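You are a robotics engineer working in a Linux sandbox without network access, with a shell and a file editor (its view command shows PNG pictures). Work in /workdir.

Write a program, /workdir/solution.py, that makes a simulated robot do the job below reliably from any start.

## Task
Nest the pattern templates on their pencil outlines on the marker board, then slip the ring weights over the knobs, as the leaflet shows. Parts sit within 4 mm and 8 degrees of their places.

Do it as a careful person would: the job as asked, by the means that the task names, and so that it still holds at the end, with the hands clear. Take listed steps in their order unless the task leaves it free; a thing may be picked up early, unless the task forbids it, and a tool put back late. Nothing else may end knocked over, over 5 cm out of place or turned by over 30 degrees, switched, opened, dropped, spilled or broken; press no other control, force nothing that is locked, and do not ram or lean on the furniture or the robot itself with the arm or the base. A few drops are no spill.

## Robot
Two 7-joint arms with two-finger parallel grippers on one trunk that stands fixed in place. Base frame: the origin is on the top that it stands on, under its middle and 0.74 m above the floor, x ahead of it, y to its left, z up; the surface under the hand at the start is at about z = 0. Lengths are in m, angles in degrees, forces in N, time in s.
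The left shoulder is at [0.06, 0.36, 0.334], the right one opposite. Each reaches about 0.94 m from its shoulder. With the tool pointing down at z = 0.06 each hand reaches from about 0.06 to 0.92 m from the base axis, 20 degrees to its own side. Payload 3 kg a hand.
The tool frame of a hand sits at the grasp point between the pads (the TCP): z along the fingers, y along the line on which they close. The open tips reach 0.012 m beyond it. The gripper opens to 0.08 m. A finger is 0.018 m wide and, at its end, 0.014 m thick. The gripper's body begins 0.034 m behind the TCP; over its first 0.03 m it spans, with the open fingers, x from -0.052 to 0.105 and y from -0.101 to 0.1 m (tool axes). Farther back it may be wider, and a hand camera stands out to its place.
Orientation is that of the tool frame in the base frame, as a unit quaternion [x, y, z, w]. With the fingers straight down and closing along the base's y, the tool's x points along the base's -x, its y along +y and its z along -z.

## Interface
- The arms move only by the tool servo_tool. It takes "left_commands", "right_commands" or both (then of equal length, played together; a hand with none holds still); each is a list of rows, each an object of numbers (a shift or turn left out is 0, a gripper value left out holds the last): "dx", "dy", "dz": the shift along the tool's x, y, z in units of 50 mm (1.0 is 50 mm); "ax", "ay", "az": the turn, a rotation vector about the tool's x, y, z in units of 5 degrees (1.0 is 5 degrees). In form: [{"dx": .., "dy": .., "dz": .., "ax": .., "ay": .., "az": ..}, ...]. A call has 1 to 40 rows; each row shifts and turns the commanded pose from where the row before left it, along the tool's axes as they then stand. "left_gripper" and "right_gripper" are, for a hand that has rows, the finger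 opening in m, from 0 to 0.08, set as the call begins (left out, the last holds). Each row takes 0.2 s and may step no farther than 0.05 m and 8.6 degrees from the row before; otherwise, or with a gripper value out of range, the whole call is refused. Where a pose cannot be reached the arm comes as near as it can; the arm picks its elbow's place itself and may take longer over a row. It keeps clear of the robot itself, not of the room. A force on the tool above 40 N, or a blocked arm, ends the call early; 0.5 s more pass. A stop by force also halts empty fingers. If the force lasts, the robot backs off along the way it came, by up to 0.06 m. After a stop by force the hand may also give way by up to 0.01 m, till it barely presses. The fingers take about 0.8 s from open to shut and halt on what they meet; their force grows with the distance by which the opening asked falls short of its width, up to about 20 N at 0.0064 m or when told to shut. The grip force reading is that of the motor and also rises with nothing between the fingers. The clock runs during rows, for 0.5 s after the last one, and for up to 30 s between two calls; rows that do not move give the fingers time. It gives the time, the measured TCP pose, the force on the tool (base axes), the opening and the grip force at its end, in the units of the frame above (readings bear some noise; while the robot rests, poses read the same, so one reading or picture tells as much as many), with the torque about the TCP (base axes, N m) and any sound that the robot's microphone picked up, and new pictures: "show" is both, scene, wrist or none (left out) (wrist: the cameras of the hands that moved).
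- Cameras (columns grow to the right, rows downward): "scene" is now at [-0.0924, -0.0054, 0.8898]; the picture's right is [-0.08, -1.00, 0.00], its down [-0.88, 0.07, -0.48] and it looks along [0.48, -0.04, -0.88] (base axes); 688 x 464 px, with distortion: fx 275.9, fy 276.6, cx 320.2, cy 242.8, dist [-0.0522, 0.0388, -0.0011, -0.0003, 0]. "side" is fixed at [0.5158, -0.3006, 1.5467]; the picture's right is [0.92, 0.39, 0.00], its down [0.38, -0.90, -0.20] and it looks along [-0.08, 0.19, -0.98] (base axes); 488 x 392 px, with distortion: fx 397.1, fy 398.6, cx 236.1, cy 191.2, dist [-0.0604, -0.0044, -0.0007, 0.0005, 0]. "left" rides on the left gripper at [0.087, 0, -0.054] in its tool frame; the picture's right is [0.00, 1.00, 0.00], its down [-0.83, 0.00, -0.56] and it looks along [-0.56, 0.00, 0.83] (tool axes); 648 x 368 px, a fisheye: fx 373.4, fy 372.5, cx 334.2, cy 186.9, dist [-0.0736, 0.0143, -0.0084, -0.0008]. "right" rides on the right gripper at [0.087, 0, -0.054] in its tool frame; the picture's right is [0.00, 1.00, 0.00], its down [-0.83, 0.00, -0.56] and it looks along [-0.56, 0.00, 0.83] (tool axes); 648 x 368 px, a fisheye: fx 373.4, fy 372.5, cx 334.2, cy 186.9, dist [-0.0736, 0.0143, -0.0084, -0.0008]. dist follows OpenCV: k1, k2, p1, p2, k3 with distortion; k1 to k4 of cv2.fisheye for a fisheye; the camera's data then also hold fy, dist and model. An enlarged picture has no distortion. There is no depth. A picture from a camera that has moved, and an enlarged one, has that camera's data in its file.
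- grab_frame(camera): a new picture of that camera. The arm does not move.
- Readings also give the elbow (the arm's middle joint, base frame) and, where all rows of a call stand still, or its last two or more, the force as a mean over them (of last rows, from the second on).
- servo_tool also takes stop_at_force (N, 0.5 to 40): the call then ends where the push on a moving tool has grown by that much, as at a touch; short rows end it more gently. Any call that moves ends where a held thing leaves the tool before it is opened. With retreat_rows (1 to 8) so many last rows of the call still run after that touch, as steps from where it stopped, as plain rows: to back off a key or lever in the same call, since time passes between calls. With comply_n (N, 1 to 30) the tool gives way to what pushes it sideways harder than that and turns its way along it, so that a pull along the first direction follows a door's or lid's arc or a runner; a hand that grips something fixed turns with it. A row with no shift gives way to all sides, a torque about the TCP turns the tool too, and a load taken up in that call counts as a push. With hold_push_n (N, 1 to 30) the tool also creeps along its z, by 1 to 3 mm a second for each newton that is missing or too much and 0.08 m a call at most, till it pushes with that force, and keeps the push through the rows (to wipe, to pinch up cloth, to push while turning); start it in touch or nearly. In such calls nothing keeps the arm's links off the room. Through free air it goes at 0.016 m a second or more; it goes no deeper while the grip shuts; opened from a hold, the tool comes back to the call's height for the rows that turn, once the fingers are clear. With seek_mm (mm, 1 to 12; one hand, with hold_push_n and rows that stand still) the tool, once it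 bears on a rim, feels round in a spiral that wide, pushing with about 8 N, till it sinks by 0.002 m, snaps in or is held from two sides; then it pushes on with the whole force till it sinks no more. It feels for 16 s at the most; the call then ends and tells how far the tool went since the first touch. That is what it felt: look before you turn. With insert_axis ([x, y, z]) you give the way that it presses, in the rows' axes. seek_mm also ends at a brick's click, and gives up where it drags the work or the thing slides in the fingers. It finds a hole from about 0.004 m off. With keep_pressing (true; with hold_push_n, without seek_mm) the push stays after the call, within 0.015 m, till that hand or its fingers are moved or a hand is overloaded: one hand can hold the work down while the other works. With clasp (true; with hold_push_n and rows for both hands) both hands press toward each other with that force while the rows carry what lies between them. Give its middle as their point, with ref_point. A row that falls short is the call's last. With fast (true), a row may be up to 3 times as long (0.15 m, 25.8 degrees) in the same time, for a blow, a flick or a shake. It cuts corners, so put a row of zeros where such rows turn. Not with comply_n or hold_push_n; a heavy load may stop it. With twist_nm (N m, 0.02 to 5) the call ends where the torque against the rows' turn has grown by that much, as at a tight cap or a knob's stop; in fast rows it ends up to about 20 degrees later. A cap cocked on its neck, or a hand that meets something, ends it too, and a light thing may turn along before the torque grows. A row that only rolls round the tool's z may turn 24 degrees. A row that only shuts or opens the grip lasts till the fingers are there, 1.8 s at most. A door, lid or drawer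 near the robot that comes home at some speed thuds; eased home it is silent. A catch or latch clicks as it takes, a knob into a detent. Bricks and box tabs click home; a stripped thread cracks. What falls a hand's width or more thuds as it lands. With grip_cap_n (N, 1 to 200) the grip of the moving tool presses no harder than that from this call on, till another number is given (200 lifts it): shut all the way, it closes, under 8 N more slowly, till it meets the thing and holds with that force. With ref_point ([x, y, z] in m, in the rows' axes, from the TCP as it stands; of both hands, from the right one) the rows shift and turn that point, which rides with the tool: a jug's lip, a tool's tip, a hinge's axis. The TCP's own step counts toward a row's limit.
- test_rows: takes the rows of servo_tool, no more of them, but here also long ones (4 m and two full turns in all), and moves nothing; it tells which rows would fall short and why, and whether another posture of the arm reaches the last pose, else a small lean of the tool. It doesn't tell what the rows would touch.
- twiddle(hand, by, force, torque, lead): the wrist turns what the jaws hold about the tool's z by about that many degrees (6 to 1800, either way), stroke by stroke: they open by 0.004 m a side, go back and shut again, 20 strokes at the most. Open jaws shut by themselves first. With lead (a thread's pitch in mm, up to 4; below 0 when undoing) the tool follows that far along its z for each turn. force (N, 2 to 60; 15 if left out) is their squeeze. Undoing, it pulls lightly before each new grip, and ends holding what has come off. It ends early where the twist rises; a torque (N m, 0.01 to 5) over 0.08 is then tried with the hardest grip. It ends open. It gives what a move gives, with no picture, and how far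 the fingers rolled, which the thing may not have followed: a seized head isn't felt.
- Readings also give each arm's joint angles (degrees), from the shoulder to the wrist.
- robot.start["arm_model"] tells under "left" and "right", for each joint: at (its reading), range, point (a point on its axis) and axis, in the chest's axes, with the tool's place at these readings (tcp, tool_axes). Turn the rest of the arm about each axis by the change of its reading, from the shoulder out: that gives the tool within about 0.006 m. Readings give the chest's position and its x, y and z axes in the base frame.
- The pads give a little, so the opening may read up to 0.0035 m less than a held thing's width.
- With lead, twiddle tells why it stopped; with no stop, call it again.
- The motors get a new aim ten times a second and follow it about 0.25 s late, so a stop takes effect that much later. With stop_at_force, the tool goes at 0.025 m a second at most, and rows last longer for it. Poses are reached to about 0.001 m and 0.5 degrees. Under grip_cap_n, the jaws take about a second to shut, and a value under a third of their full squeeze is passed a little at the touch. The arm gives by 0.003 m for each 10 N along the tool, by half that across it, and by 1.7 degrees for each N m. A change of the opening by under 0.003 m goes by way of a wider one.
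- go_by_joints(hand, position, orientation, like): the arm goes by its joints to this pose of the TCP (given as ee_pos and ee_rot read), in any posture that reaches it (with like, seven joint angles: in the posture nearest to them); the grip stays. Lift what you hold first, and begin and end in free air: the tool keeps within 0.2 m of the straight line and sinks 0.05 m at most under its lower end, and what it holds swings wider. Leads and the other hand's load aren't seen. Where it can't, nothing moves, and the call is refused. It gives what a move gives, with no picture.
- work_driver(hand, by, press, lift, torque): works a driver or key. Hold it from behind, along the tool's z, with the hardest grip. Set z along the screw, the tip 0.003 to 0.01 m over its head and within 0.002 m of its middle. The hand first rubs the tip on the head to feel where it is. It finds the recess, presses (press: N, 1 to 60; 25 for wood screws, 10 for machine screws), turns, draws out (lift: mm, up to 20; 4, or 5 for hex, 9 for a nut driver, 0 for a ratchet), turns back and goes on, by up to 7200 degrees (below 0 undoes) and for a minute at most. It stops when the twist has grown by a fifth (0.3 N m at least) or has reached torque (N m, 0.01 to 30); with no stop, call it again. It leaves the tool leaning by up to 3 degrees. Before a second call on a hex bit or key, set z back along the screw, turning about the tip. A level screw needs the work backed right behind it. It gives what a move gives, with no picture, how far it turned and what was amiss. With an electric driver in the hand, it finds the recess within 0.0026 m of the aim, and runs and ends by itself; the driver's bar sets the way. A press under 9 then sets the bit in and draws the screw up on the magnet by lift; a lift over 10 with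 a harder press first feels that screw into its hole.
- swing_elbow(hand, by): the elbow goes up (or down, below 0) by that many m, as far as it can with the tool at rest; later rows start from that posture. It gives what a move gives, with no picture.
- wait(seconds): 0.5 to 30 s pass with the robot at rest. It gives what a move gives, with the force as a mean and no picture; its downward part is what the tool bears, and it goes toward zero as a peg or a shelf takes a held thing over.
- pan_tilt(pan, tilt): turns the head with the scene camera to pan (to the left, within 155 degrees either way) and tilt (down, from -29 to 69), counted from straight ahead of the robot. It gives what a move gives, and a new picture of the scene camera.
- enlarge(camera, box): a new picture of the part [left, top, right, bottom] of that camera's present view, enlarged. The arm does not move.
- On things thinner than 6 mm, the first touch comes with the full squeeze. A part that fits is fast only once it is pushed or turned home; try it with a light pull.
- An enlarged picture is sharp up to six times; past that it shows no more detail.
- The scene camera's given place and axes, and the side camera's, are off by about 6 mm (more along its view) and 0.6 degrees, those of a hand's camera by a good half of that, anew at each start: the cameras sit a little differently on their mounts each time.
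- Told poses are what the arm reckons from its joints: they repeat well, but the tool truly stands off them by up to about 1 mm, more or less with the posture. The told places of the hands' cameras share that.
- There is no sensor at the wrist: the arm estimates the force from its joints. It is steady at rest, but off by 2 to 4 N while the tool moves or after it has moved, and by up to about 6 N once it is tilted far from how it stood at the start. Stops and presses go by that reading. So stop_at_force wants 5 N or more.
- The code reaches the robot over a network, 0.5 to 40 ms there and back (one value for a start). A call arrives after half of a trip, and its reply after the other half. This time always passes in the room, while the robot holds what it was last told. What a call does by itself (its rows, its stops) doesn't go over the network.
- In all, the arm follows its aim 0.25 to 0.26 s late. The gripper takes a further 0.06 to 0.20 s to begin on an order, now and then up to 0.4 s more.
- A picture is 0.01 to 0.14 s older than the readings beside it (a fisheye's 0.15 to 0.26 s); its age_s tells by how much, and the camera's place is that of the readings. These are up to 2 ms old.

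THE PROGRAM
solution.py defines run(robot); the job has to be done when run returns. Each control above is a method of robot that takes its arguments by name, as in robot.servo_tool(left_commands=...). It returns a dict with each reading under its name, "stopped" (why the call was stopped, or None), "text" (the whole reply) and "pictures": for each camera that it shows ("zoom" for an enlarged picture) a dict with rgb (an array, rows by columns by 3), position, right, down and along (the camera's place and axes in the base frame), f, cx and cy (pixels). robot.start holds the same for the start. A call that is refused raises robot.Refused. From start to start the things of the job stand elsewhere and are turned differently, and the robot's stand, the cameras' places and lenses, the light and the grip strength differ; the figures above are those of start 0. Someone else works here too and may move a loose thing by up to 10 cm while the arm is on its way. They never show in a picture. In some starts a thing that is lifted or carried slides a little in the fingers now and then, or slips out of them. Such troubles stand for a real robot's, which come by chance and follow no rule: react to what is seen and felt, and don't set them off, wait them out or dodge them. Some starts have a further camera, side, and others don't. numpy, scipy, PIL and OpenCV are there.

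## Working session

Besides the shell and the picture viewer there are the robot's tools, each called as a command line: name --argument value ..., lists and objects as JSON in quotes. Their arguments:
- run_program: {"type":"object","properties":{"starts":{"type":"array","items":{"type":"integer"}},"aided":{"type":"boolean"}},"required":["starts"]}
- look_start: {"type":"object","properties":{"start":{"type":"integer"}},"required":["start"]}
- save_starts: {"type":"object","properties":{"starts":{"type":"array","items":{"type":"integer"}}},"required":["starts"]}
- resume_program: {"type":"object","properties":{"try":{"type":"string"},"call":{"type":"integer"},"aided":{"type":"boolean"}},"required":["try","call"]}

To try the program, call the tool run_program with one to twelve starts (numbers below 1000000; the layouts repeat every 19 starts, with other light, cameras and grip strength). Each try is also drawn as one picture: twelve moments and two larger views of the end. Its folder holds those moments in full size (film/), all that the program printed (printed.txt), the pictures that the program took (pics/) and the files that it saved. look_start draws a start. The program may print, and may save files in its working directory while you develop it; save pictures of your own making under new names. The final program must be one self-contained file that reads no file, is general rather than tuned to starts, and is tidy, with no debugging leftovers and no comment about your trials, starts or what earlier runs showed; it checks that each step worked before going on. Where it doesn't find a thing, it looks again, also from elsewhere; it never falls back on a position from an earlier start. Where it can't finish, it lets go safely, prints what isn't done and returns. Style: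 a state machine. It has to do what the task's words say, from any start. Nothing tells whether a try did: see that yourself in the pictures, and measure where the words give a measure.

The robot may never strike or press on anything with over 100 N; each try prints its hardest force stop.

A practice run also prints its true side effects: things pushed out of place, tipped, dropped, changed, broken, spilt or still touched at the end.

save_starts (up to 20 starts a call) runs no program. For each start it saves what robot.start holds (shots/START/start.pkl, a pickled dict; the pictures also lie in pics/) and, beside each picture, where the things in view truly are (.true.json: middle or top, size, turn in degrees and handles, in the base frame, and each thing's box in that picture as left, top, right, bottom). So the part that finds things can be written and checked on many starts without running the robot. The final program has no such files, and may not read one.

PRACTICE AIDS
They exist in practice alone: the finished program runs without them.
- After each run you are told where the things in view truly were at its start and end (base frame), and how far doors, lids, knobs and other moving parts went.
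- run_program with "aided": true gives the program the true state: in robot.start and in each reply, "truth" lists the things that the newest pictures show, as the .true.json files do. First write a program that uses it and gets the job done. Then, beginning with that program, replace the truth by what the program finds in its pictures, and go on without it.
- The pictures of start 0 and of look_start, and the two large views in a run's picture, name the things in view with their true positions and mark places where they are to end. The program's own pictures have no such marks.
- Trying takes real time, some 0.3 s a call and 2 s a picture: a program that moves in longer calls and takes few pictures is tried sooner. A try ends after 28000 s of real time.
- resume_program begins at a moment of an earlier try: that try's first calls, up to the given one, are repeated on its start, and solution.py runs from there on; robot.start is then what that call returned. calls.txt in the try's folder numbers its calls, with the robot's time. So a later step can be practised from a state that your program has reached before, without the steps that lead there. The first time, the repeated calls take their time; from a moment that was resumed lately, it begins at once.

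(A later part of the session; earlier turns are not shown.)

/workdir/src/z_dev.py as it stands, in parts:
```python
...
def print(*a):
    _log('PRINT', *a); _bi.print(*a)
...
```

run_program --starts '[30067,30068,30069,30070,30071,30072,30073,30074,30075,30076,30077,30078]'

```text
start 30067: the program ran to its end; ended at 773 s after 501 calls; force stops 0; side effects: none; picture: runs/037_start30067/film.png
truly, at the start (base frame, m): marker board middle [0.296, 0.154, 0.007], turned -90.0 degrees; pocket flap template middle [0.043, 0.52, 0.015], turned 56.0 degrees; pocket flap template middle [0.225, 0.418, 0.021], turned 90.0 degrees; diamond gusset template middle [0.271, -0.294, 0.021], turned 173.0 degrees; vent gusset template middle [0.245, -0.06, 0.021], turned -119.0 degrees; vent gusset template middle [0.391, -0.246, 0.021], turned -74.0 degrees; pocket flap template middle [0.574, 0.555, 0.015], turned -48.0 degrees; pocket flap template middle [0.312, 0.418, 0.021], turned -90.0 degrees; cuff template middle [0.318, -0.122, 0.021], turned -90.0 degrees; zip guard template middle [0.548, -0.205, 0.015], turned 92.0 degrees; placket template middle [0.407, -0.118, 0.021], turned -90.0 degrees; sleeve tab template middle [0.407, -0.365, 0.015], turned 179.0 degrees; ring weight middle [0.423, 0.467, 0.013], turned -157.0 degrees; ring weight middle [0.254, 0.533, 0.013], turned 52.0 degrees; ring weight middle [0.35, 0.706, 0.007], turned -102.0 degrees; ring weight middle [0.403, 0.381, 0.013], turned -90.0 degrees
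truly, at the end (base frame, m): marker board middle [0.296, 0.154, 0.007], turned -90.0 degrees; pocket flap template middle [0.275, 0.085, 0.024], turned -90.0 degrees; pocket flap template middle [0.214, 0.221, 0.024], turned 91.0 degrees; diamond gusset template middle [0.244, 0.153, 0.024], turned -180.0 degrees; vent gusset template middle [0.244, 0.275, 0.024], turned 91.0 degrees; vent gusset template middle [0.244, 0.031, 0.024], turned -90.0 degrees; pocket flap template middle [0.214, 0.084, 0.024], turned 90.0 degrees; pocket flap template middle [0.275, 0.222, 0.024], turned -90.0 degrees; cuff template middle [0.336, 0.2, 0.024], turned -90.0 degrees; zip guard template middle [0.337, 0.063, 0.024], turned -90.0 degrees; placket template middle [0.388, 0.205, 0.024], turned -90.0 degrees; sleeve tab template middle [0.389, 0.076, 0.024], turned -90.0 degrees; ring weight middle [0.213, 0.083, 0.02], turned 164.0 degrees; ring weight middle [0.214, 0.221, 0.02], turned -25.0 degrees; ring weight middle [0.275, 0.085, 0.02], turned 178.0 degrees; ring weight middle [0.275, 0.222, 0.02], turned 41.0 degrees
APPROACH: the sleeve tab is not where it was
APPROACH: the ring weight is not where it was
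All parts are in place.

start 30068: the program ran to its end; ended at 700 s after 458 calls; force stops 0; side effects: none; picture: runs/037_start30068/film.png
truly, at the start (base frame, m): marker board middle [0.342, -0.09, 0.007], turned -90.0 degrees; pocket flap template middle [0.266, 0.319, 0.021], turned -89.0 degrees; pocket flap template middle [0.268, 0.165, 0.021], turned 91.0 degrees; diamond gusset template middle [0.387, -0.352, 0.021], turned 78.0 degrees; vent gusset template middle [0.283, -0.287, 0.021], turned -60.0 degrees; vent gusset template middle [0.208, -0.637, 0.015], turned 121.0 degrees; pocket flap template middle [0.352, 0.321, 0.021], turned 91.0 degrees; pocket flap template middle [0.355, 0.167, 0.021], turned -89.0 degrees; cuff template middle [0.174, -0.47, 0.015], turned 109.0 degrees; zip guard template middle [0.316, -0.512, 0.021], turned -142.0 degrees; placket template middle [0.457, -0.368, 0.021], turned -90.0 degrees; sleeve tab template middle [0.457, -0.522, 0.021], turned -90.0 degrees; ring weight middle [0.568, 0.237, 0.007], turned -76.0 degrees; ring weight middle [0.541, 0.374, 0.007], turned -57.0 degrees; ring weight middle [0.456, 0.151, 0.013], turned -145.0 degrees; ring weight middle [0.601, 0.14, 0.007], turned -19.0 degrees
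truly, at the end (base frame, m): marker board middle [0.342, -0.09, 0.007], turned -90.0 degrees; pocket flap template middle [0.32, -0.158, 0.024], turned -90.0 degrees; pocket flap template middle [0.26, -0.022, 0.024], turned 89.0 degrees; diamond gusset template middle [0.29, -0.09, 0.024], turned 90.0 degrees; vent gusset template middle [0.29, 0.032, 0.024], turned 91.0 degrees; vent gusset template middle [0.289, -0.212, 0.024], turned -90.0 degrees; pocket flap template middle [0.321, -0.022, 0.024], turned -90.0 degrees; pocket flap template middle [0.258, -0.158, 0.024], turned 90.0 degrees; cuff template middle [0.382, -0.045, 0.024], turned -90.0 degrees; zip guard template middle [0.382, -0.181, 0.024], turned -90.0 degrees; placket template middle [0.435, -0.039, 0.024], turned -90.0 degrees; sleeve tab template middle [0.434, -0.168, 0.024], turned -90.0 degrees; ring weight middle [0.26, -0.022, 0.02], turned -117.0 degrees; ring weight middle [0.258, -0.159, 0.02], turned -78.0 degrees; ring weight middle [0.321, -0.022, 0.02], turned -175.0 degrees; ring weight middle [0.381, -0.045, 0.02], turned -139.0 degrees
CARRY: the pocket flap is not in the fingers
All parts are in place.

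start 30069: the program ran to its end; ended at 716 s after 474 calls; force stops 0; side effects: none; picture: runs/037_start30069/film.png
truly, at the start (base frame, m): marker board middle [0.25, 0.155, 0.007], turned -7.0 degrees; pocket flap template middle [0.225, 0.572, 0.021], turned -90.0 degrees; pocket flap template middle [0.276, 0.406, 0.021], turned -3.0 degrees; diamond gusset template middle [0.23, -0.07, 0.021], turned -70.0 degrees; vent gusset template middle [0.497, -0.092, 0.015], turned 51.0 degrees; vent gusset template middle [0.428, -0.391, 0.015], turned -103.0 degrees; pocket flap template middle [0.327, 0.709, 0.015], turned 176.0 degrees; pocket flap template middle [0.095, 0.528, 0.015], turned 66.0 degrees; cuff template middle [0.318, -0.122, 0.021], turned -90.0 degrees; zip guard template middle [0.05, -0.115, 0.015], turned -83.0 degrees; placket template middle [0.407, -0.118, 0.021], turned -90.0 degrees; sleeve tab template middle [0.493, -0.207, 0.015], turned 110.0 degrees; ring weight middle [0.573, 0.487, 0.007], turned -167.0 degrees; ring weight middle [0.495, 0.447, 0.007], turned 100.0 degrees; ring weight middle [0.389, 0.578, 0.013], turned 180.0 degrees; ring weight middle [0.297, 0.508, 0.013], turned 94.0 degrees
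truly, at the end (base frame, m): marker board middle [0.25, 0.155, 0.007], turned -7.0 degrees; pocket flap template middle [0.173, 0.081, 0.024], turned 173.0 degrees; pocket flap template middle [0.18, 0.142, 0.024], turned -7.0 degrees; diamond gusset template middle [0.244, 0.103, 0.024], turned -97.0 degrees; vent gusset template middle [0.366, 0.089, 0.024], turned -6.0 degrees; vent gusset template middle [0.122, 0.117, 0.024], turned 174.0 degrees; pocket flap template middle [0.308, 0.065, 0.024], turned 173.0 degrees; pocket flap template middle [0.315, 0.125, 0.024], turned -7.0 degrees; cuff template middle [0.209, 0.199, 0.024], turned -7.0 degrees; zip guard template middle [0.345, 0.184, 0.024], turned -7.0 degrees; placket template middle [0.211, 0.252, 0.024], turned -7.0 degrees; sleeve tab template middle [0.338, 0.237, 0.024], turned -7.0 degrees; ring weight middle [0.21, 0.199, 0.02], turned 16.0 degrees; ring weight middle [0.309, 0.065, 0.02], turned 33.0 degrees; ring weight middle [0.172, 0.082, 0.02], turned 113.0 degrees; ring weight middle [0.18, 0.142, 0.02], turned 7.0 degrees
APPROACH: the pocket flap is not where it was
All parts are in place.

start 30070: the program ran to its end; ended at 814 s after 533 calls; force stops 0; side effects: none; picture: runs/037_start30070/film.png
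truly, at the start (base frame, m): marker board middle [0.382, -0.096, 0.007], turned -90.0 degrees; pocket flap template middle [0.275, 0.322, 0.021], turned -90.0 degrees; pocket flap template middle [0.275, 0.168, 0.021], turned 90.0 degrees; diamond gusset template middle [0.28, -0.32, 0.021], turned -70.0 degrees; vent gusset template middle [0.144, -0.218, 0.015], turned 128.0 degrees; vent gusset template middle [0.466, -0.542, 0.021], turned -101.0 degrees; pocket flap template middle [0.405, 0.323, 0.021], turned 174.0 degrees; pocket flap template middle [0.351, 0.161, 0.021], turned 89.0 degrees; cuff template middle [0.368, -0.372, 0.021], turned -90.0 degrees; zip guard template middle [0.179, -0.561, 0.015], turned 125.0 degrees; placket template middle [0.457, -0.368, 0.021], turned -90.0 degrees; sleeve tab template middle [0.171, -0.418, 0.015], turned -84.0 degrees; ring weight middle [0.624, 0.205, 0.007], turned 165.0 degrees; ring weight middle [0.281, 0.465, 0.007], turned 97.0 degrees; ring weight middle [0.551, 0.208, 0.007], turned -89.0 degrees; ring weight middle [0.582, 0.274, 0.007], turned -26.0 degrees
truly, at the end (base frame, m): marker board middle [0.382, -0.096, 0.007], turned -90.0 degrees; pocket flap template middle [0.361, -0.165, 0.024], turned -89.0 degrees; pocket flap template middle [0.36, -0.028, 0.024], turned -89.0 degrees; diamond gusset template middle [0.33, -0.097, 0.024], turned 1.0 degrees; vent gusset template middle [0.331, -0.219, 0.024], turned -89.0 degrees; vent gusset template middle [0.328, 0.025, 0.024], turned 91.0 degrees; pocket flap template middle [0.3, -0.166, 0.024], turned 91.0 degrees; pocket flap template middle [0.298, -0.029, 0.024], turned 91.0 degrees; cuff template middle [0.421, -0.05,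 0.024], turned -89.0 degrees; zip guard template middle [0.422, -0.188, 0.024], turned -89.0 degrees; placket template middle [0.474, -0.045, 0.024], turned -89.0 degrees; sleeve tab template middle [0.474, -0.174, 0.024], turned -89.0 degrees; ring weight middle [0.362, -0.165, 0.02], turned 25.0 degrees; ring weight middle [0.421, -0.05, 0.02], turned 134.0 degrees; ring weight middle [0.3, -0.165, 0.02], turned -109.0 degrees; ring weight middle [0.298, -0.028, 0.02], turned -76.0 degrees
SET_DOWN: the ring weight has shifted in the fingers
GRASP: the ring weight is not in the fingers
All parts are in place.

start 30071: the program ran to its end; ended at 665 s after 434 calls; force stops 0; side effects: none; picture: runs/037_start30071/film.png
truly, at the start (base frame, m): marker board middle [0.353, -0.095, 0.007], turned -87.0 degrees; pocket flap template middle [0.262, 0.33, 0.021], turned -91.0 degrees; pocket flap template middle [0.259, 0.176, 0.021], turned 89.0 degrees; diamond gusset template middle [0.284, -0.497, 0.021], turned 170.0 degrees; vent gusset template middle [0.123, -0.466, 0.015], turned -155.0 degrees; vent gusset template middle [0.341, -0.661, 0.015], turned 96.0 degrees; pocket flap template middle [0.349, 0.328, 0.021], turned 89.0 degrees; pocket flap template middle [0.346, 0.174, 0.021], turned -91.0 degrees; cuff template middle [0.368, -0.372, 0.021], turned -90.0 degrees; zip guard template middle [0.368, -0.533, 0.021], turned -90.0 degrees; placket template middle [0.457, -0.368, 0.021], turned -90.0 degrees; sleeve tab template middle [0.573, -0.566, 0.015], turned -52.0 degrees; ring weight middle [0.596, 0.426, 0.007], turned -6.0 degrees; ring weight middle [0.654, 0.217, 0.007], turned 171.0 degrees; ring weight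 middle [0.317, 0.478, 0.007], turned 16.0 degrees; ring weight middle [0.428, 0.308, 0.013], turned -89.0 degrees
truly, at the end (base frame, m): marker board middle [0.353, -0.095, 0.007], turned -87.0 degrees; pocket flap template middle [0.335, -0.164, 0.024], turned -87.0 degrees; pocket flap template middle [0.267, -0.03, 0.024], turned 93.0 degrees; diamond gusset template middle [0.301, -0.098, 0.024], turned -88.0 degrees; vent gusset template middle [0.307, -0.22, 0.024], turned -88.0 degrees; vent gusset template middle [0.296, 0.025, 0.024], turned 92.0 degrees; pocket flap template middle [0.329, -0.028, 0.024], turned -87.0 degrees; pocket flap template middle [0.274, -0.167, 0.024], turned 93.0 degrees; cuff template middle [0.391, -0.048, 0.024], turned -87.0 degrees; zip guard template middle [0.397, -0.184, 0.024], turned -87.0 degrees; placket template middle [0.443, -0.04, 0.024], turned -87.0 degrees; sleeve tab template middle [0.448, -0.168, 0.024], turned -87.0 degrees; ring weight middle [0.274, -0.168, 0.02], turned -93.0 degrees; ring weight middle [0.329, -0.027, 0.02], turned 14.0 degrees; ring weight middle [0.335, -0.164, 0.02], turned 98.0 degrees; ring weight middle [0.267, -0.03, 0.02], turned -126.0 degrees
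All parts are in place.

start 30072: the program ran to its end; ended at 675 s after 440 calls; force stops 0; side effects: none; picture: runs/037_start30072/film.png
truly, at the start (base frame, m): marker board middle [0.365, -0.093, 0.007], turned -89.0 degrees; pocket flap template middle [0.275, 0.322, 0.021], turned -90.0 degrees; pocket flap template middle [0.275, 0.168, 0.021], turned 90.0 degrees; diamond gusset template middle [0.408, -0.542, 0.021], turned -175.0 degrees; vent gusset template middle [0.139, -0.453, 0.015], turned 91.0 degrees; vent gusset template middle [0.166, -0.3, 0.015], turned 23.0 degrees; pocket flap template middle [0.362, 0.322, 0.021], turned 90.0 degrees; pocket flap template middle [0.156, 0.221, 0.015], turned 88.0 degrees; cuff template middle [0.368, -0.372, 0.021], turned -90.0 degrees; zip guard template middle [0.613, -0.404, 0.015], turned 30.0 degrees; placket template middle [0.457, -0.368, 0.021], turned -90.0 degrees; sleeve tab template middle [0.315, -0.642, 0.015], turned 171.0 degrees; ring weight middle [0.597, 0.205, 0.007], turned 127.0 degrees; ring weight middle [0.441, 0.189, 0.013], turned -1.0 degrees; ring weight middle [0.371, 0.472, 0.007], turned 81.0 degrees; ring weight middle [0.149, 0.055, 0.007], turned 157.0 degrees
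truly, at the end (base frame, m): marker board middle [0.365, -0.093, 0.007], turned -89.0 degrees; pocket flap template middle [0.342, -0.026, 0.024], turned -89.0 degrees; pocket flap template middle [0.281, -0.026, 0.024], turned 91.0 degrees; diamond gusset template middle [0.313, -0.094, 0.024], turned -89.0 degrees; vent gusset template middle [0.311, 0.028, 0.024], turned 91.0 degrees; vent gusset template middle [0.316, -0.216, 0.024], turned -88.0 degrees; pocket flap template middle [0.284, -0.163, 0.024], turned 91.0 degrees; pocket flap template middle [0.345, -0.162, 0.024], turned -89.0 degrees; cuff template middle [0.405, -0.047, 0.024], turned -89.0 degrees; zip guard template middle [0.407, -0.183, 0.024], turned -89.0 degrees; placket template middle [0.457, -0.04, 0.024], turned -89.0 degrees; sleeve tab template middle [0.459, -0.169, 0.024], turned -89.0 degrees; ring weight middle [0.284, -0.163, 0.02], turned 58.0 degrees; ring weight middle [0.281, -0.026, 0.02], turned -30.0 degrees; ring weight middle [0.405, -0.046, 0.02], turned 113.0 degrees; ring weight middle [0.342, -0.025, 0.02], turned 152.0 degrees
All parts are in place.

start 30073: the program ran to its end; ended at 796 s after 515 calls; force stops 0; side effects: none; picture: runs/037_start30073/film.png
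truly, at the start (base frame, m): marker board middle [0.37, -0.087, 0.007], turned -89.0 degrees; pocket flap template middle [0.274, 0.352, 0.021], turned -98.0 degrees; pocket flap template middle [0.254, 0.199, 0.021], turned 82.0 degrees; diamond gusset template middle [0.203, -0.569, 0.015], turned -123.0 degrees; vent gusset template middle [0.269, -0.372, 0.021], turned -123.0 degrees; vent gusset template middle [0.174, -0.452, 0.015], turned -140.0 degrees; pocket flap template middle [0.36, 0.34, 0.021], turned 82.0 degrees; pocket flap template middle [0.34, 0.188, 0.021], turned -98.0 degrees; cuff template middle [0.146, -0.161, 0.015], turned 90.0 degrees; zip guard template middle [0.389, -0.53, 0.021], turned 96.0 degrees; placket template middle [0.403, -0.323, 0.021], turned 8.0 degrees; sleeve tab template middle [0.5, -0.645, 0.015], turned -16.0 degrees; ring weight middle [0.439, 0.322, 0.013], turned 93.0 degrees; ring weight middle [0.653, 0.266, 0.007], turned 92.0 degrees; ring weight middle [0.444, 0.154, 0.013], turned 49.0 degrees; ring weight middle [0.552, 0.18, 0.007], turned -92.0 degrees
truly, at the end (base frame, m): marker board middle [0.37, -0.087, 0.007], turned -89.0 degrees; pocket flap template middle [0.349, -0.155, 0.024], turned -89.0 degrees; pocket flap template middle [0.348, -0.018, 0.024], turned -89.0 degrees; diamond gusset template middle [0.318, -0.087, 0.024], turned -89.0 degrees; vent gusset template middle [0.316, 0.035, 0.024], turned 91.0 degrees; vent gusset template middle [0.32, -0.21, 0.024], turned -90.0 degrees; pocket flap template middle [0.288, -0.156, 0.024], turned 90.0 degrees; pocket flap template middle [0.287, -0.02, 0.024], turned 91.0 degrees; cuff template middle [0.409, -0.04, 0.024],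 turned -89.0 degrees; zip guard template middle [0.412, -0.176, 0.024], turned -89.0 degrees; placket template middle [0.461, -0.035, 0.024], turned -90.0 degrees; sleeve tab template middle [0.463, -0.163, 0.024], turned -89.0 degrees; ring weight middle [0.287, -0.02, 0.02], turned 53.0 degrees; ring weight middle [0.288, -0.156, 0.02], turned 33.0 degrees; ring weight middle [0.349, -0.155, 0.02], turned 59.0 degrees; ring weight middle [0.349, -0.019, 0.02], turned 179.0 degrees
SET_DOWN: the vent gusset has shifted in the fingers
CARRY: the right arm did not finish its move (stopped (right hand): the held thing left the tool; the commanded pose is now the measured one)
All parts are in place.

start 30074: the program ran to its end; ended at 769 s after 509 calls; force stops 0; side effects: none; picture: runs/037_start30074/film.png
truly, at the start (base frame, m): marker board middle [0.283, -0.004, 0.007], turned 176.0 degrees; pocket flap template middle [0.275, 0.422, 0.021], turned -90.0 degrees; pocket flap template middle [0.275, 0.268, 0.021], turned 90.0 degrees; diamond gusset template middle [0.156, -0.246, 0.015], turned 143.0 degrees; vent gusset template middle [0.297, -0.19, 0.021], turned 83.0 degrees; vent gusset template middle [0.625, -0.434, 0.015], turned -58.0 degrees; pocket flap template middle [0.362, 0.422, 0.021], turned 90.0 degrees; pocket flap template middle [0.362, 0.268, 0.021], turned -90.0 degrees; cuff template middle [0.368, -0.272, 0.021], turned -90.0 degrees; zip guard template middle [0.276, -0.535, 0.015], turned -30.0 degrees; placket template middle [0.457, -0.268, 0.021], turned -90.0 degrees; sleeve tab template middle [0.423, -0.515, 0.015], turned 179.0 degrees; ring weight middle [0.571, 0.289, 0.007], turned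 2.0 degrees; ring weight middle [0.585, 0.541, 0.007], turned -169.0 degrees; ring weight middle [0.649, 0.44, 0.007], turned -171.0 degrees; ring weight middle [0.435, 0.321, 0.013], turned -108.0 degrees
truly, at the end (base frame, m): marker board middle [0.283, -0.004, 0.007], turned 176.0 degrees; pocket flap template middle [0.216, 0.022, 0.024], turned 176.0 degrees; pocket flap template middle [0.352, 0.013, 0.024], turned 176.0 degrees; diamond gusset template middle [0.287, 0.048, 0.024], turned 176.0 degrees; vent gusset template middle [0.164, 0.057, 0.024], turned 176.0 degrees; vent gusset template middle [0.408, 0.04, 0.024], turned -4.0 degrees; pocket flap template middle [0.22, 0.084, 0.024], turned -4.0 degrees; pocket flap template middle [0.356, 0.074, 0.024], turned -4.0 degrees; cuff template middle [0.325, -0.047, 0.024], turned 176.0 degrees; zip guard template middle [0.189, -0.038, 0.024], turned 175.0 degrees; placket template middle [0.327, -0.099, 0.024], turned 176.0 degrees; sleeve tab template middle [0.198, -0.09, 0.024], turned 176.0 degrees; ring weight middle [0.219, 0.084, 0.02], turned -111.0 degrees; ring weight middle [0.325, -0.047, 0.02], turned 159.0 degrees; ring weight middle [0.351, 0.013, 0.02], turned 126.0 degrees; ring weight middle [0.356, 0.073, 0.02], turned -157.0 degrees
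APPROACH: the ring weight is not where it was
APPROACH: the diamond gusset is not where it was
All parts are in place.

start 30075: the program ran to its end; ended at 771 s after 489 calls; force stops 0; side effects: none; picture: runs/037_start30075/film.png
truly, at the start (base frame, m): marker board middle [0.305, -0.09, 0.007], turned -90.0 degrees; pocket flap template middle [0.225, 0.322, 0.021], turned -90.0 degrees; pocket flap template middle [0.225, 0.168, 0.021], turned 90.0 degrees; diamond gusset template middle [0.383, -0.329, 0.021], turned 92.0 degrees; vent gusset template middle [0.104, -0.241, 0.015], turned -143.0 degrees; vent gusset template middle [0.276, -0.348, 0.021], turned -87.0 degrees; pocket flap template middle [0.312, 0.322, 0.021], turned 90.0 degrees; pocket flap template middle [0.389, 0.464, 0.015], turned 177.0 degrees; cuff template middle [0.4, -0.64, 0.015], turned -4.0 degrees; zip guard template middle [0.318, -0.533, 0.021], turned -90.0 degrees; placket template middle [0.358, -0.415, 0.021], turned -174.0 degrees; sleeve tab template middle [0.531, -0.495, 0.015], turned -121.0 degrees; ring weight middle [0.618, 0.187, 0.007], turned -40.0 degrees; ring weight middle [0.592, 0.27, 0.007], turned 106.0 degrees; ring weight middle [0.519, 0.47, 0.007], turned -21.0 degrees; ring weight middle [0.411, 0.212, 0.013], turned -58.0 degrees
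truly, at the end (base frame, m): marker board middle [0.305, -0.09, 0.007], turned -90.0 degrees; pocket flap template middle [0.283, -0.022, 0.024], turned -90.0 degrees; pocket flap template middle [0.222, -0.021, 0.024], turned 90.0 degrees; diamond gusset template middle [0.254, -0.09, 0.024], turned 0.0 degrees; vent gusset template middle [0.253, -0.213, 0.024], turned -89.0 degrees; vent gusset template middle [0.253, 0.032, 0.024], turned 90.0 degrees; pocket flap template middle [0.222, -0.158, 0.024], turned 91.0 degrees; pocket flap template middle [0.283, -0.158, 0.024], turned -90.0 degrees; cuff template middle [0.345, -0.044, 0.024], turned -90.0 degrees; zip guard template middle [0.345, -0.181, 0.024], turned -90.0 degrees; placket template middle [0.397, -0.038, 0.024], turned -90.0 degrees; sleeve tab template middle [0.397, -0.168, 0.024], turned -89.0 degrees; ring weight middle [0.346, -0.044, 0.02], turned 160.0 degrees; ring weight middle [0.222, -0.158, 0.02], turned 44.0 degrees; ring weight middle [0.284, -0.021, 0.02], turned -111.0 degrees; ring weight middle [0.223, -0.021, 0.02], turned -108.0 degrees
GRASP: the right arm did not finish its move (stopped in row 8 (right hand): the held thing left the tool; the commanded pose is now the measured one)
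All parts are in place.

start 30076: the program ran to its end; ended at 772 s after 497 calls; force stops 0; side effects: none; picture: runs/037_start30076/film.png
truly, at the start (base frame, m): marker board middle [0.311, 0.11, 0.007], turned 176.0 degrees; pocket flap template middle [0.306, 0.505, 0.021], turned -174.0 degrees; pocket flap template middle [0.275, 0.368, 0.021], turned 90.0 degrees; diamond gusset template middle [0.528, -0.2, 0.015], turned 93.0 degrees; vent gusset template middle [0.094, -0.103, 0.015], turned -168.0 degrees; vent gusset template middle [0.506, -0.416, 0.015], turned 124.0 degrees; pocket flap template middle [0.623, 0.452, 0.015], turned 87.0 degrees; pocket flap template middle [0.409, 0.325, 0.021], turned 3.0 degrees; cuff template middle [0.368, -0.172, 0.021], turned -90.0 degrees; zip guard template middle [0.284, -0.333, 0.021], turned -106.0 degrees; placket template middle [0.457, -0.168, 0.021], turned -90.0 degrees; sleeve tab template middle [0.137, -0.234, 0.015], turned 101.0 degrees; ring weight middle [0.462, 0.478, 0.013], turned -99.0 degrees; ring weight middle [0.551, 0.653, 0.007], turned 116.0 degrees; ring weight middle [0.385, 0.662, 0.007], turned 114.0 degrees; ring weight middle [0.536, 0.374, 0.007], turned -52.0 degrees
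truly, at the end (base frame, m): marker board middle [0.311, 0.11, 0.007], turned 176.0 degrees; pocket flap template middle [0.381, 0.126, 0.024], turned 176.0 degrees; pocket flap template middle [0.244, 0.137, 0.024], turned 176.0 degrees; diamond gusset template middle [0.315, 0.162, 0.024], turned 176.0 degrees; vent gusset template middle [0.194, 0.171, 0.024], turned 175.0 degrees; vent gusset template middle [0.437, 0.153, 0.024], turned -5.0 degrees; pocket flap template middle [0.25, 0.198, 0.024], turned -5.0 degrees; pocket flap template middle [0.385, 0.187, 0.024], turned -5.0 degrees; cuff template middle [0.354, 0.068, 0.024], turned 176.0 degrees; zip guard template middle [0.218, 0.077, 0.024], turned 176.0 degrees; placket template middle [0.356, 0.016, 0.024], turned 176.0 degrees; sleeve tab template middle [0.227, 0.025, 0.024], turned 176.0 degrees; ring weight middle [0.385, 0.188, 0.02], turned -154.0 degrees; ring weight middle [0.244, 0.137, 0.02], turned 91.0 degrees; ring weight middle [0.355, 0.068, 0.02], turned 51.0 degrees; ring weight middle [0.381, 0.127, 0.02], turned -126.0 degrees
APPROACH: the vent gusset is not where it was
All parts are in place.

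start 30077: the program ran to its end; ended at 823 s after 522 calls; force stops 0; side effects: none; picture: runs/037_start30077/film.png
truly, at the start (base frame, m): marker board middle [0.334, 0.011, 0.007], turned 165.0 degrees; pocket flap template middle [0.634, 0.416, 0.015], turned 94.0 degrees; pocket flap template middle [0.275, 0.268, 0.021], turned 90.0 degrees; diamond gusset template middle [0.271, -0.285, 0.021], turned -4.0 degrees; vent gusset template middle [0.177, -0.43, 0.015], turned 125.0 degrees; vent gusset template middle [0.277, -0.423, 0.021], turned 57.0 degrees; pocket flap template middle [0.362, 0.422, 0.021], turned 90.0 degrees; pocket flap template middle [0.362, 0.268, 0.021], turned -90.0 degrees; cuff template middle [0.368, -0.272, 0.021], turned -90.0 degrees; zip guard template middle [0.587, -0.449, 0.015], turned 87.0 degrees; placket template middle [0.457, -0.268, 0.021], turned -90.0 degrees; sleeve tab template middle [0.4, -0.544, 0.015], turned -161.0 degrees; ring weight middle [0.453, 0.459, 0.013], turned -90.0 degrees; ring weight middle [0.267, 0.449, 0.013], turned -86.0 degrees; ring weight middle [0.464, 0.56, 0.007], turned -76.0 degrees; ring weight middle [0.452, 0.371, 0.013], turned 1.0 degrees
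truly, at the end (base frame, m): marker board middle [0.334, 0.011, 0.007], turned 165.0 degrees; pocket flap template middle [0.42, 0.073, 0.024], turned -15.0 degrees; pocket flap template middle [0.274, 0.049, 0.024], turned 166.0 degrees; diamond gusset template middle [0.348, 0.061, 0.024], turned 165.0 degrees; vent gusset template middle [0.228, 0.092, 0.024], turned 166.0 degrees; vent gusset template middle [0.466, 0.03, 0.024], turned -14.0 degrees; pocket flap template middle [0.406, 0.015, 0.024], turned 165.0 degrees; pocket flap template middle [0.289, 0.108, 0.024], turned -15.0 degrees; cuff template middle [0.369, -0.039, 0.024], turned 165.0 degrees; zip guard template middle [0.236, -0.004, 0.024], turned 165.0 degrees; placket template middle [0.36, -0.092, 0.024], turned 166.0 degrees; sleeve tab template middle [0.236, -0.058, 0.024], turned 165.0 degrees; ring weight middle [0.288, 0.108, 0.02], turned 132.0 degrees; ring weight middle [0.273, 0.049, 0.02], turned 169.0 degrees; ring weight middle [0.406, 0.015, 0.02], turned -140.0 degrees; ring weight middle [0.421, 0.073, 0.02], turned -64.0 degrees
SET_DOWN: the diamond gusset has shifted in the fingers
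CARRY: the left arm did not finish its move (stopped (left hand): the held thing left the tool; the commanded pose is now the measured one)
All parts are in place.

start 30078: the program ran to its end; ended at 636 s after 434 calls; force stops 0; side effects: none; picture: runs/037_start30078/film.png
truly, at the start (base frame, m): marker board middle [0.355, -0.09, 0.007], turned -90.0 degrees; pocket flap template middle [0.275, 0.322, 0.021], turned -90.0 degrees; pocket flap template middle [0.194, 0.155, 0.015], turned 89.0 degrees; diamond gusset template middle [0.167, -0.208, 0.015], turned 10.0 degrees; vent gusset template middle [0.135, -0.605, 0.015], turned -70.0 degrees; vent gusset template middle [0.555, -0.496, 0.015], turned 27.0 degrees; pocket flap template middle [0.393, 0.357, 0.021], turned -175.0 degrees; pocket flap template middle [0.362, 0.168, 0.021], turned -90.0 degrees; cuff template middle [0.368, -0.372, 0.021], turned -90.0 degrees; zip guard template middle [0.358, -0.522, 0.021], turned -169.0 degrees; placket template middle [0.457, -0.368, 0.021], turned -90.0 degrees; sleeve tab template middle [0.457, -0.522, 0.021], turned -90.0 degrees; ring weight middle [0.435, 0.207, 0.013], turned -159.0 degrees; ring weight middle [0.521, 0.212, 0.007], turned 158.0 degrees; ring weight middle [0.641, 0.276, 0.007], turned -58.0 degrees; ring weight middle [0.287, 0.211, 0.013], turned -117.0 degrees
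truly, at the end (base frame, m): marker board middle [0.355, -0.09, 0.007], turned -90.0 degrees; pocket flap template middle [0.334, -0.159, 0.024], turned -90.0 degrees; pocket flap template middle [0.333, -0.021, 0.024], turned -90.0 degrees; diamond gusset template middle [0.303, -0.09, 0.024], turned 0.0 degrees; vent gusset template middle [0.303, -0.212, 0.024], turned -89.0 degrees; vent gusset template middle [0.303, 0.032, 0.024], turned 91.0 degrees; pocket flap template middle [0.272, -0.021, 0.024], turned 90.0 degrees; pocket flap template middle [0.272, -0.159, 0.024], turned 90.0 degrees; cuff template middle [0.395, -0.044, 0.024], turned -90.0 degrees; zip guard template middle [0.395, -0.181, 0.024], turned -90.0 degrees; placket template middle [0.446, -0.039, 0.024], turned -90.0 degrees; sleeve tab template middle [0.447, -0.168, 0.024], turned -90.0 degrees; ring weight middle [0.272, -0.022, 0.02], turned 172.0 degrees; ring weight middle [0.334, -0.158, 0.02], turned 158.0 degrees; ring weight middle [0.272, -0.159, 0.02], turned -118.0 degrees; ring weight middle [0.334, -0.021, 0.02], turned -137.0 degrees
All parts are in place.
```

```bash
cd /workdir && ls runs/037_start30067 runs/037_start30067/film && ls runs/037_start30067/pics | tail -8 && grep -n "LEAFLET" solution.py | head -3 && sed -n "$(grep -n "^# The leaflet's steps" solution.py | cut -d: -f1),+14p" solution.py
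```

```text
runs/037_start30067:
calls.txt
film
film.png
pics
printed.txt
solution.py

runs/037_start30067/film:
00_0s.png
01_33s.png
02_71s.png
03_95s.png
04_143s.png
05_181s.png
06_253s.png
07_315s.png
08_391s.png
09_485s.png
10_670s.png
11_773s.png
529_zoom.json
529_zoom.png
537_zoom.json
537_zoom.png
543_zoom.json
543_zoom.png
547_zoom.json
547_zoom.png
165:LEAFLET_FOOT, LEAFLET_HEIGHT, LEAFLET_SLOPE = rectangle(0.1, 0.21) + (0.1, 0), 0.265, 60 * DEG
168:LEAFLET_STEPS = (
234:            for step, entries in enumerate(LEAFLET_STEPS, 2) for kind, x, y, turn in entries]
# The leaflet's steps: kind, x and y of the knob in mm and turn in degrees, the board's ruler at -y.
LEAFLET_STEPS = (
    ((FLAP, -68.5, -82.5, 180), (FLAP, 68.5, -82.5, 180)),
    ((VENT, -127, -52, 180), (VENT, 127, -52, 0), (DIAMOND, 0, -52, 0)),
    ((FLAP, -68.5, -21.5, 0), (FLAP, 68.5, -21.5, 0)),
    ((ZIP, 91, 40, 0), (CUFF, -46, 40, 0)),
    ((TAB, 79.6, 92, 0), (PLACKET, -51, 92, 0)),
    ((RING, -68.5, -82.5, 0), (RING, 68.5, -82.5, 0), (RING, -68.5, -21.5, 0), (RING, 68.5, -21.5, 0),
     (RING, -46, 40, 0)),
)


@dataclass(eq=False)
class Part:
    kind: Kind
```

```bash
cd /workdir && python3 - <<'P'
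from PIL import Image
import glob
f=sorted(glob.glob('runs/037_start*/film.png'))
print(Image.open(f[0]).size)
print(Image.open(sorted(glob.glob('runs/037_start30067/film/*'))[-1]).size)
P
```

```text
(1280, 1000)
(640, 400)
```

View /workdir/runs/037_start30067/film.png

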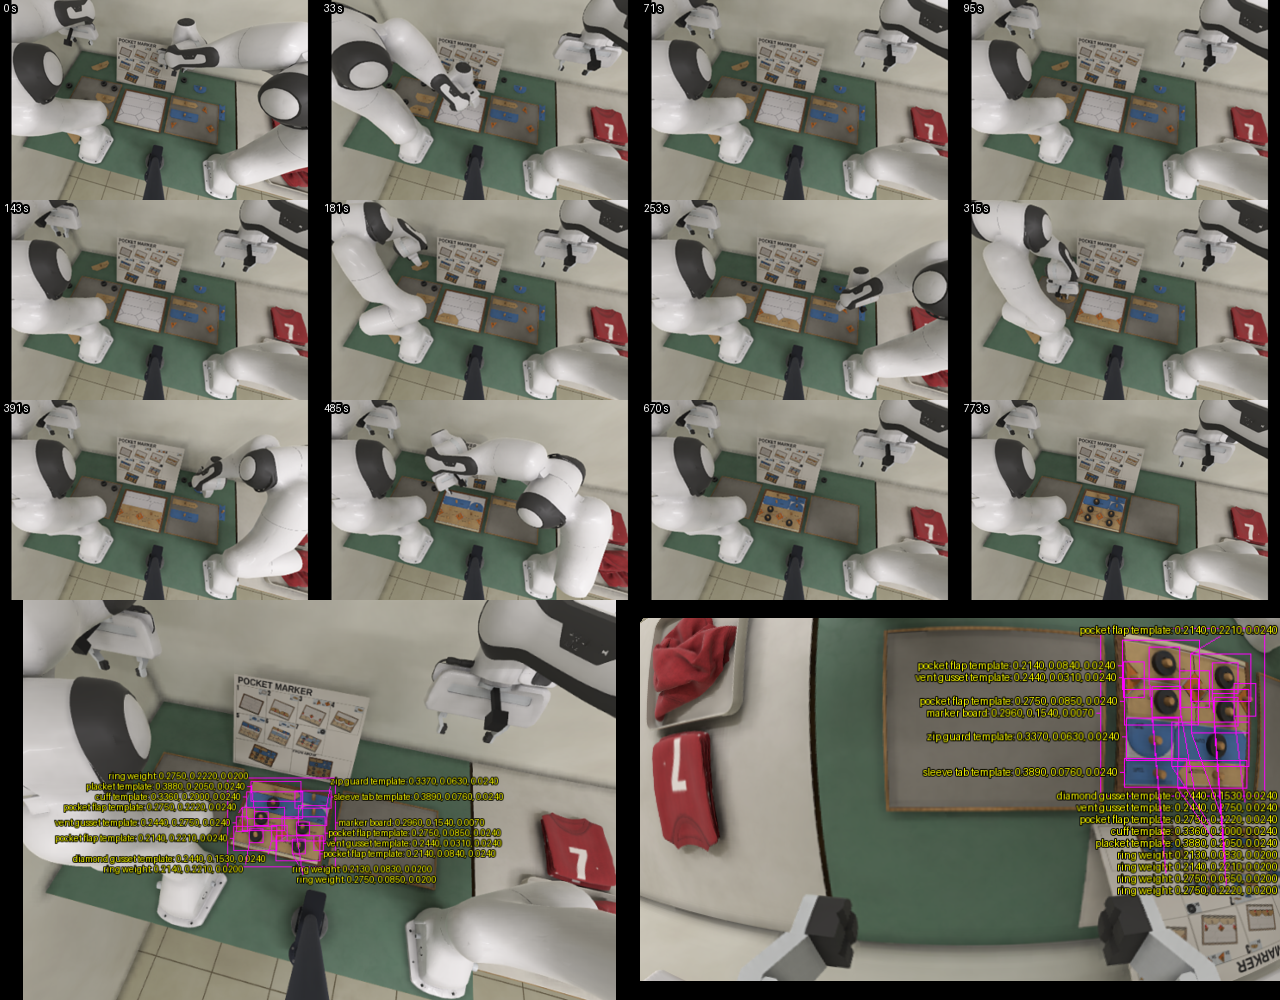

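```bash
cd /workdir && python3 - <<'P'
from PIL import Image, ImageDraw
import glob
W,H=480,380
M=Image.new('RGB',(4*W,3*H))
for i,d in enumerate(sorted(glob.glob('runs/037_start*'))):
    f=sorted(glob.glob(d+'/pics/*_zoom.png'),key=lambda p:int(p.split('/')[-1].split('_')[0]))[-1]
    im=Image.open(f).convert('RGB'); im.thumbnail((W,H))
    ImageDraw.Draw(im).text((4,4),d[-5:]+' '+f.split('/')[-1],fill=(255,255,0))
    M.paste(im,((i%4)*W,(i//4)*H))
M.save('/tmp/final_montage.png')

import numpy as np
# true end poses (mm, deg) as reported by the run: board, then F=flap D=diamond V=vent C=cuff Z=zip P=placket T=tab R=ring
E={
30067:((296,154,-90),"F275,85,-90 F214,221,91 D244,153,-180 V244,275,91 V244,31,-90 F214,84,90 F275,222,-90 C336,200,-90 Z337,63,-90 P388,205,-90 T389,76,-90 R213,83,0 R214,221,0 R275,85,0 R275,222,0"),
30068:((342,-90,-90),"F320,-158,-90 F260,-22,89 D290,-90,90 V290,32,91 V289,-212,-90 F321,-22,-90 F258,-158,90 C382,-45,-90 Z382,-181,-90 P435,-39,-90 T434,-168,-90 R260,-22,0 R258,-159,0 R321,-22,0 R381,-45,0"),
30069:((250,155,-7),"F173,81,173 F180,142,-7 D244,103,-97 V366,89,-6 V122,117,174 F308,65,173 F315,125,-7 C209,199,-7 Z345,184,-7 P211,252,-7 T338,237,-7 R210,199,0 R309,65,0 R172,82,0 R180,142,0"),
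30070:((382,-96,-90),"F361,-165,-89 F360,-28,-89 D330,-97,1 V331,-219,-89 V328,25,91 F300,-166,91 F298,-29,91 C421,-50,-89 Z422,-188,-89 P474,-45,-89 T474,-174,-89 R362,-165,0 R421,-50,0 R300,-165,0 R298,-28,0"),
30071:((353,-95,-87),"F335,-164,-87 F267,-30,93 D301,-98,-88 V307,-220,-88 V296,25,92 F329,-28,-87 F274,-167,93 C391,-48,-87 Z397,-184,-87 P443,-40,-87 T448,-168,-87 R274,-168,0 R329,-27,0 R335,-164,0 R267,-30,0"),
30072:((365,-93,-89),"F342,-26,-89 F281,-26,91 D313,-94,-89 V311,28,91 V316,-216,-88 F284,-163,91 F345,-162,-89 C405,-47,-89 Z407,-183,-89 P457,-40,-89 T459,-169,-89 R284,-163,0 R281,-26,0 R405,-46,0 R342,-25,0"),
30073:((370,-87,-89),"F349,-155,-89 F348,-18,-89 D318,-87,-89 V316,35,91 V320,-210,-90 F288,-156,90 F287,-20,91 C409,-40,-89 Z412,-176,-89 P461,-35,-90 T463,-163,-89 R287,-20,0 R288,-156,0 R349,-155,0 R349,-19,0"),
30074:((283,-4,176),"F216,22,176 F352,13,176 D287,48,176 V164,57,176 V408,40,-4 F220,84,-4 F356,74,-4 C325,-47,176 Z189,-38,175 P327,-99,176 T198,-90,176 R219,84,0 R325,-47,0 R351,13,0 R356,73,0"),
30075:((305,-90,-90),"F283,-22,-90 F222,-21,90 D254,-90,0 V253,-213,-89 V253,32,90 F222,-158,91 F283,-158,-90 C345,-44,-90 Z345,-181,-90 P397,-38,-90 T397,-168,-89 R346,-44,0 R222,-158,0 R284,-21,0 R223,-21,0"),
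30076:((311,110,176),"F381,126,176 F244,137,176 D315,162,176 V194,171,175 V437,153,-5 F250,198,-5 F385,187,-5 C354,68,176 Z218,77,176 P356,16,176 T227,25,176 R385,188,0 R244,137,0 R355,68,0 R381,127,0"),
30077:((334,11,165),"F420,73,-15 F274,49,166 D348,61,165 V228,92,166 V466,30,-14 F406,15,165 F289,108,-15 C369,-39,165 Z236,-4,165 P360,-92,166 T236,-58,165 R288,108,0 R273,49,0 R406,15,0 R421,73,0"),
30078:((355,-90,-90),"F334,-159,-90 F333,-21,-90 D303,-90,0 V303,-212,-89 V303,32,91 F272,-21,90 F272,-159,90 C395,-44,-90 Z395,-181,-90 P446,-39,-90 T447,-168,-90 R272,-22,0 R334,-158,0 R272,-159,0 R334,-21,0")}
S={'F':[(-68.5,-82.5,180),(68.5,-82.5,180),(-68.5,-21.5,0),(68.5,-21.5,0)],'V':[(-122,-52,180),(122,-52,0)],'D':[(0,-52,0)],'Z':[(91,40,0)],'C':[(-46,40,0)],'T':[(78,92,0)],'P':[(-51,92,0)],
'R':[(-68.5,-82.5,0),(68.5,-82.5,0),(-68.5,-21.5,0),(68.5,-21.5,0),(-46,40,0)]}
for s,(b,t) in E.items():
    a=np.radians(b[2]); R=np.array([[np.cos(a),np.sin(a)],[-np.sin(a),np.cos(a)]])
    worst=(0,'');wa=0
    for e in t.split():
        k=e[0];x,y,th=map(float,e[1:].split(','))
        p=R@(np.array([x,y])-b[:2])
        d,sl=min((np.hypot(*(p-q[:2])),q) for q in S[k])
        per=90 if k=='D' else 360
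        da=0 if k=='R' else abs((th-b[2]-sl[2]+per/2)%per-per/2)
        worst=max(worst,(d,k));wa=max(wa,da)
    print(s,'worst offset %.1f mm (%s), worst turn %.0f deg'%(*worst,wa))
P
cmp solution.py runs/037_start30067/solution.py && echo same_file; grep -n "thud" runs/037_start*/calls.txt | cut -c1-200 | head; grep -n "print(" solution.py
```

```text
30067 worst offset 2.5 mm (R), worst turn 1 deg
30068 worst offset 1.6 mm (R), worst turn 1 deg
30069 worst offset 1.5 mm (R), worst turn 1 deg
30070 worst offset 2.2 mm (V), worst turn 1 deg
30071 worst offset 1.6 mm (V), worst turn 1 deg
30072 worst offset 1.2 mm (F), worst turn 1 deg
30073 worst offset 1.7 mm (R), worst turn 1 deg
30074 worst offset 1.9 mm (R), worst turn 1 deg
30075 worst offset 1.0 mm (V), worst turn 1 deg
30076 worst offset 1.8 mm (F), worst turn 1 deg
30077 worst offset 1.8 mm (V), worst turn 1 deg
30078 worst offset 1.0 mm (P), worst turn 1 deg
same_file
1398:                print(f"{state.name}: {trouble}")
1403:        print("Not done: " + ", ".join(missing) if missing else
```

View /tmp/final_montage.png

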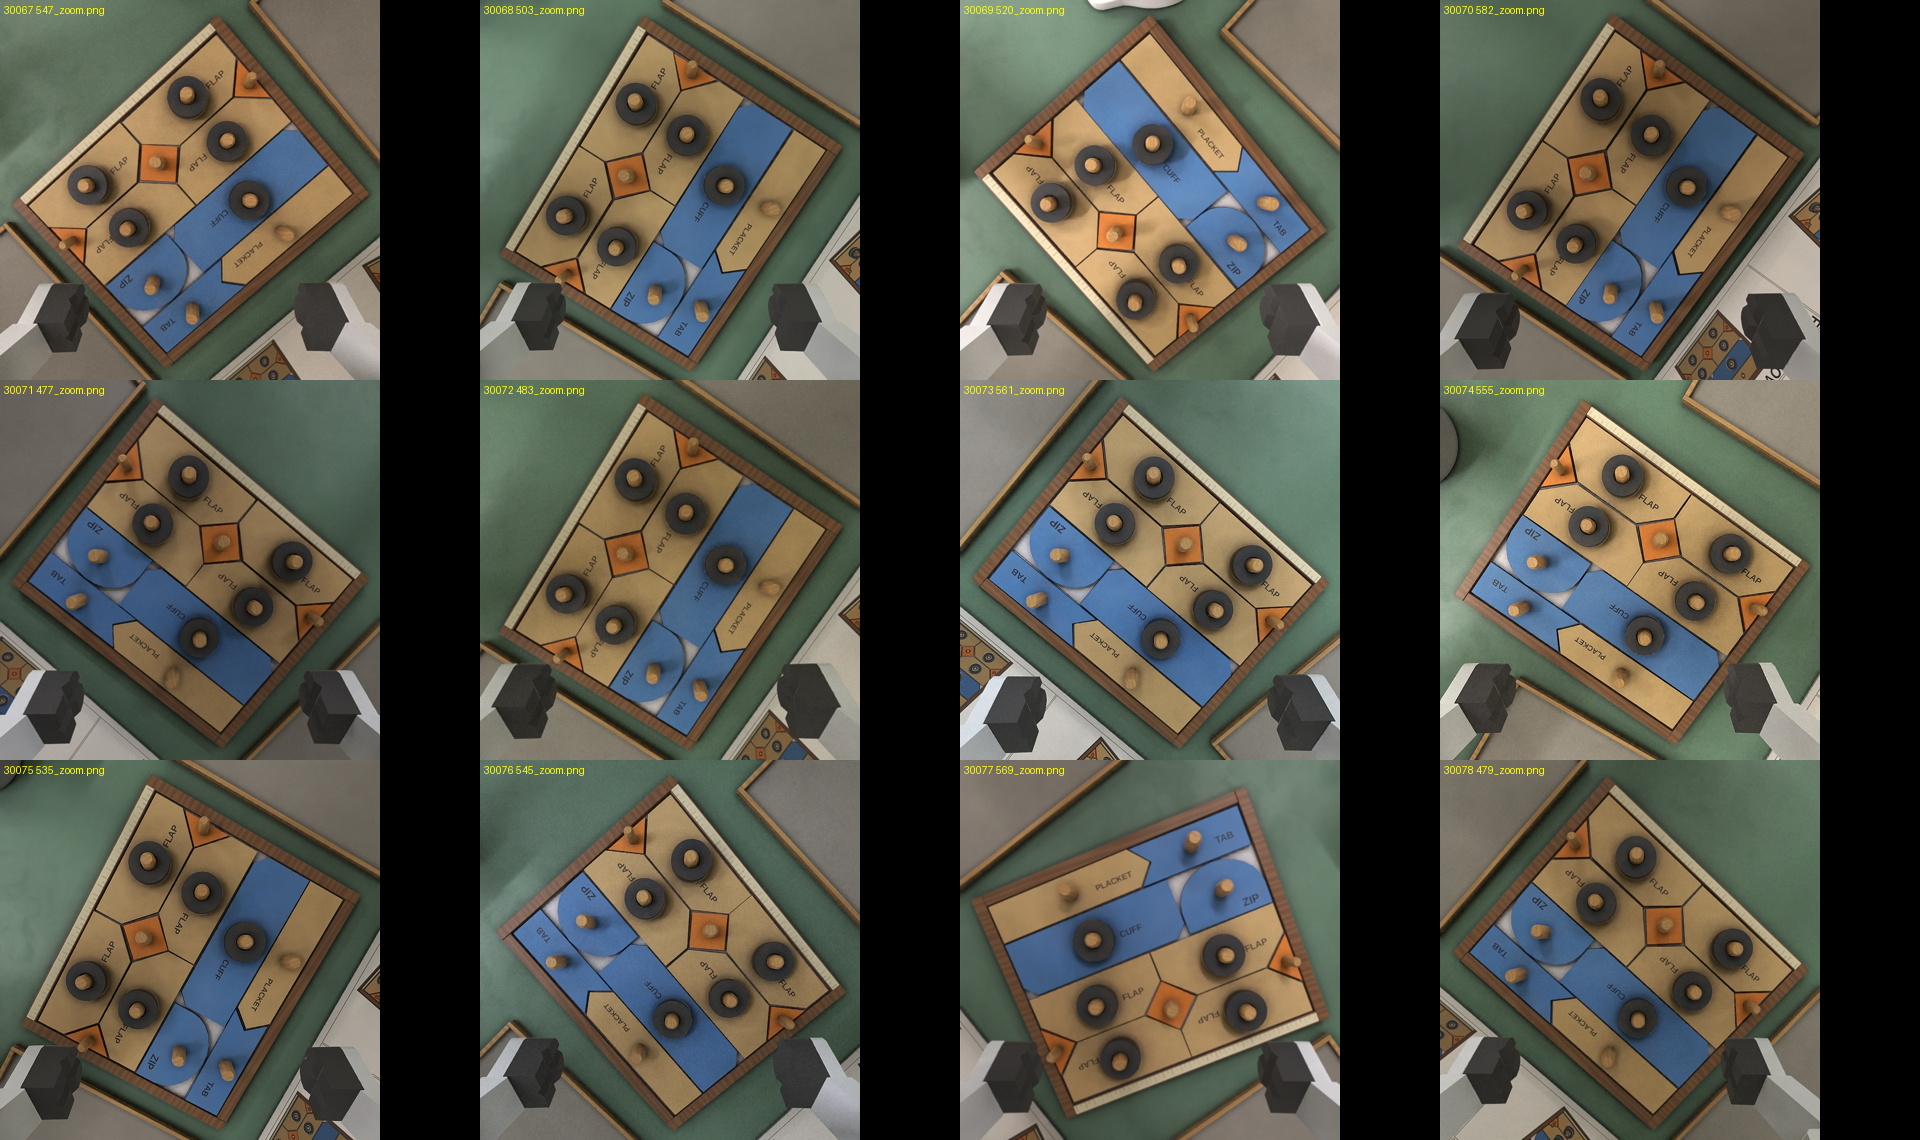

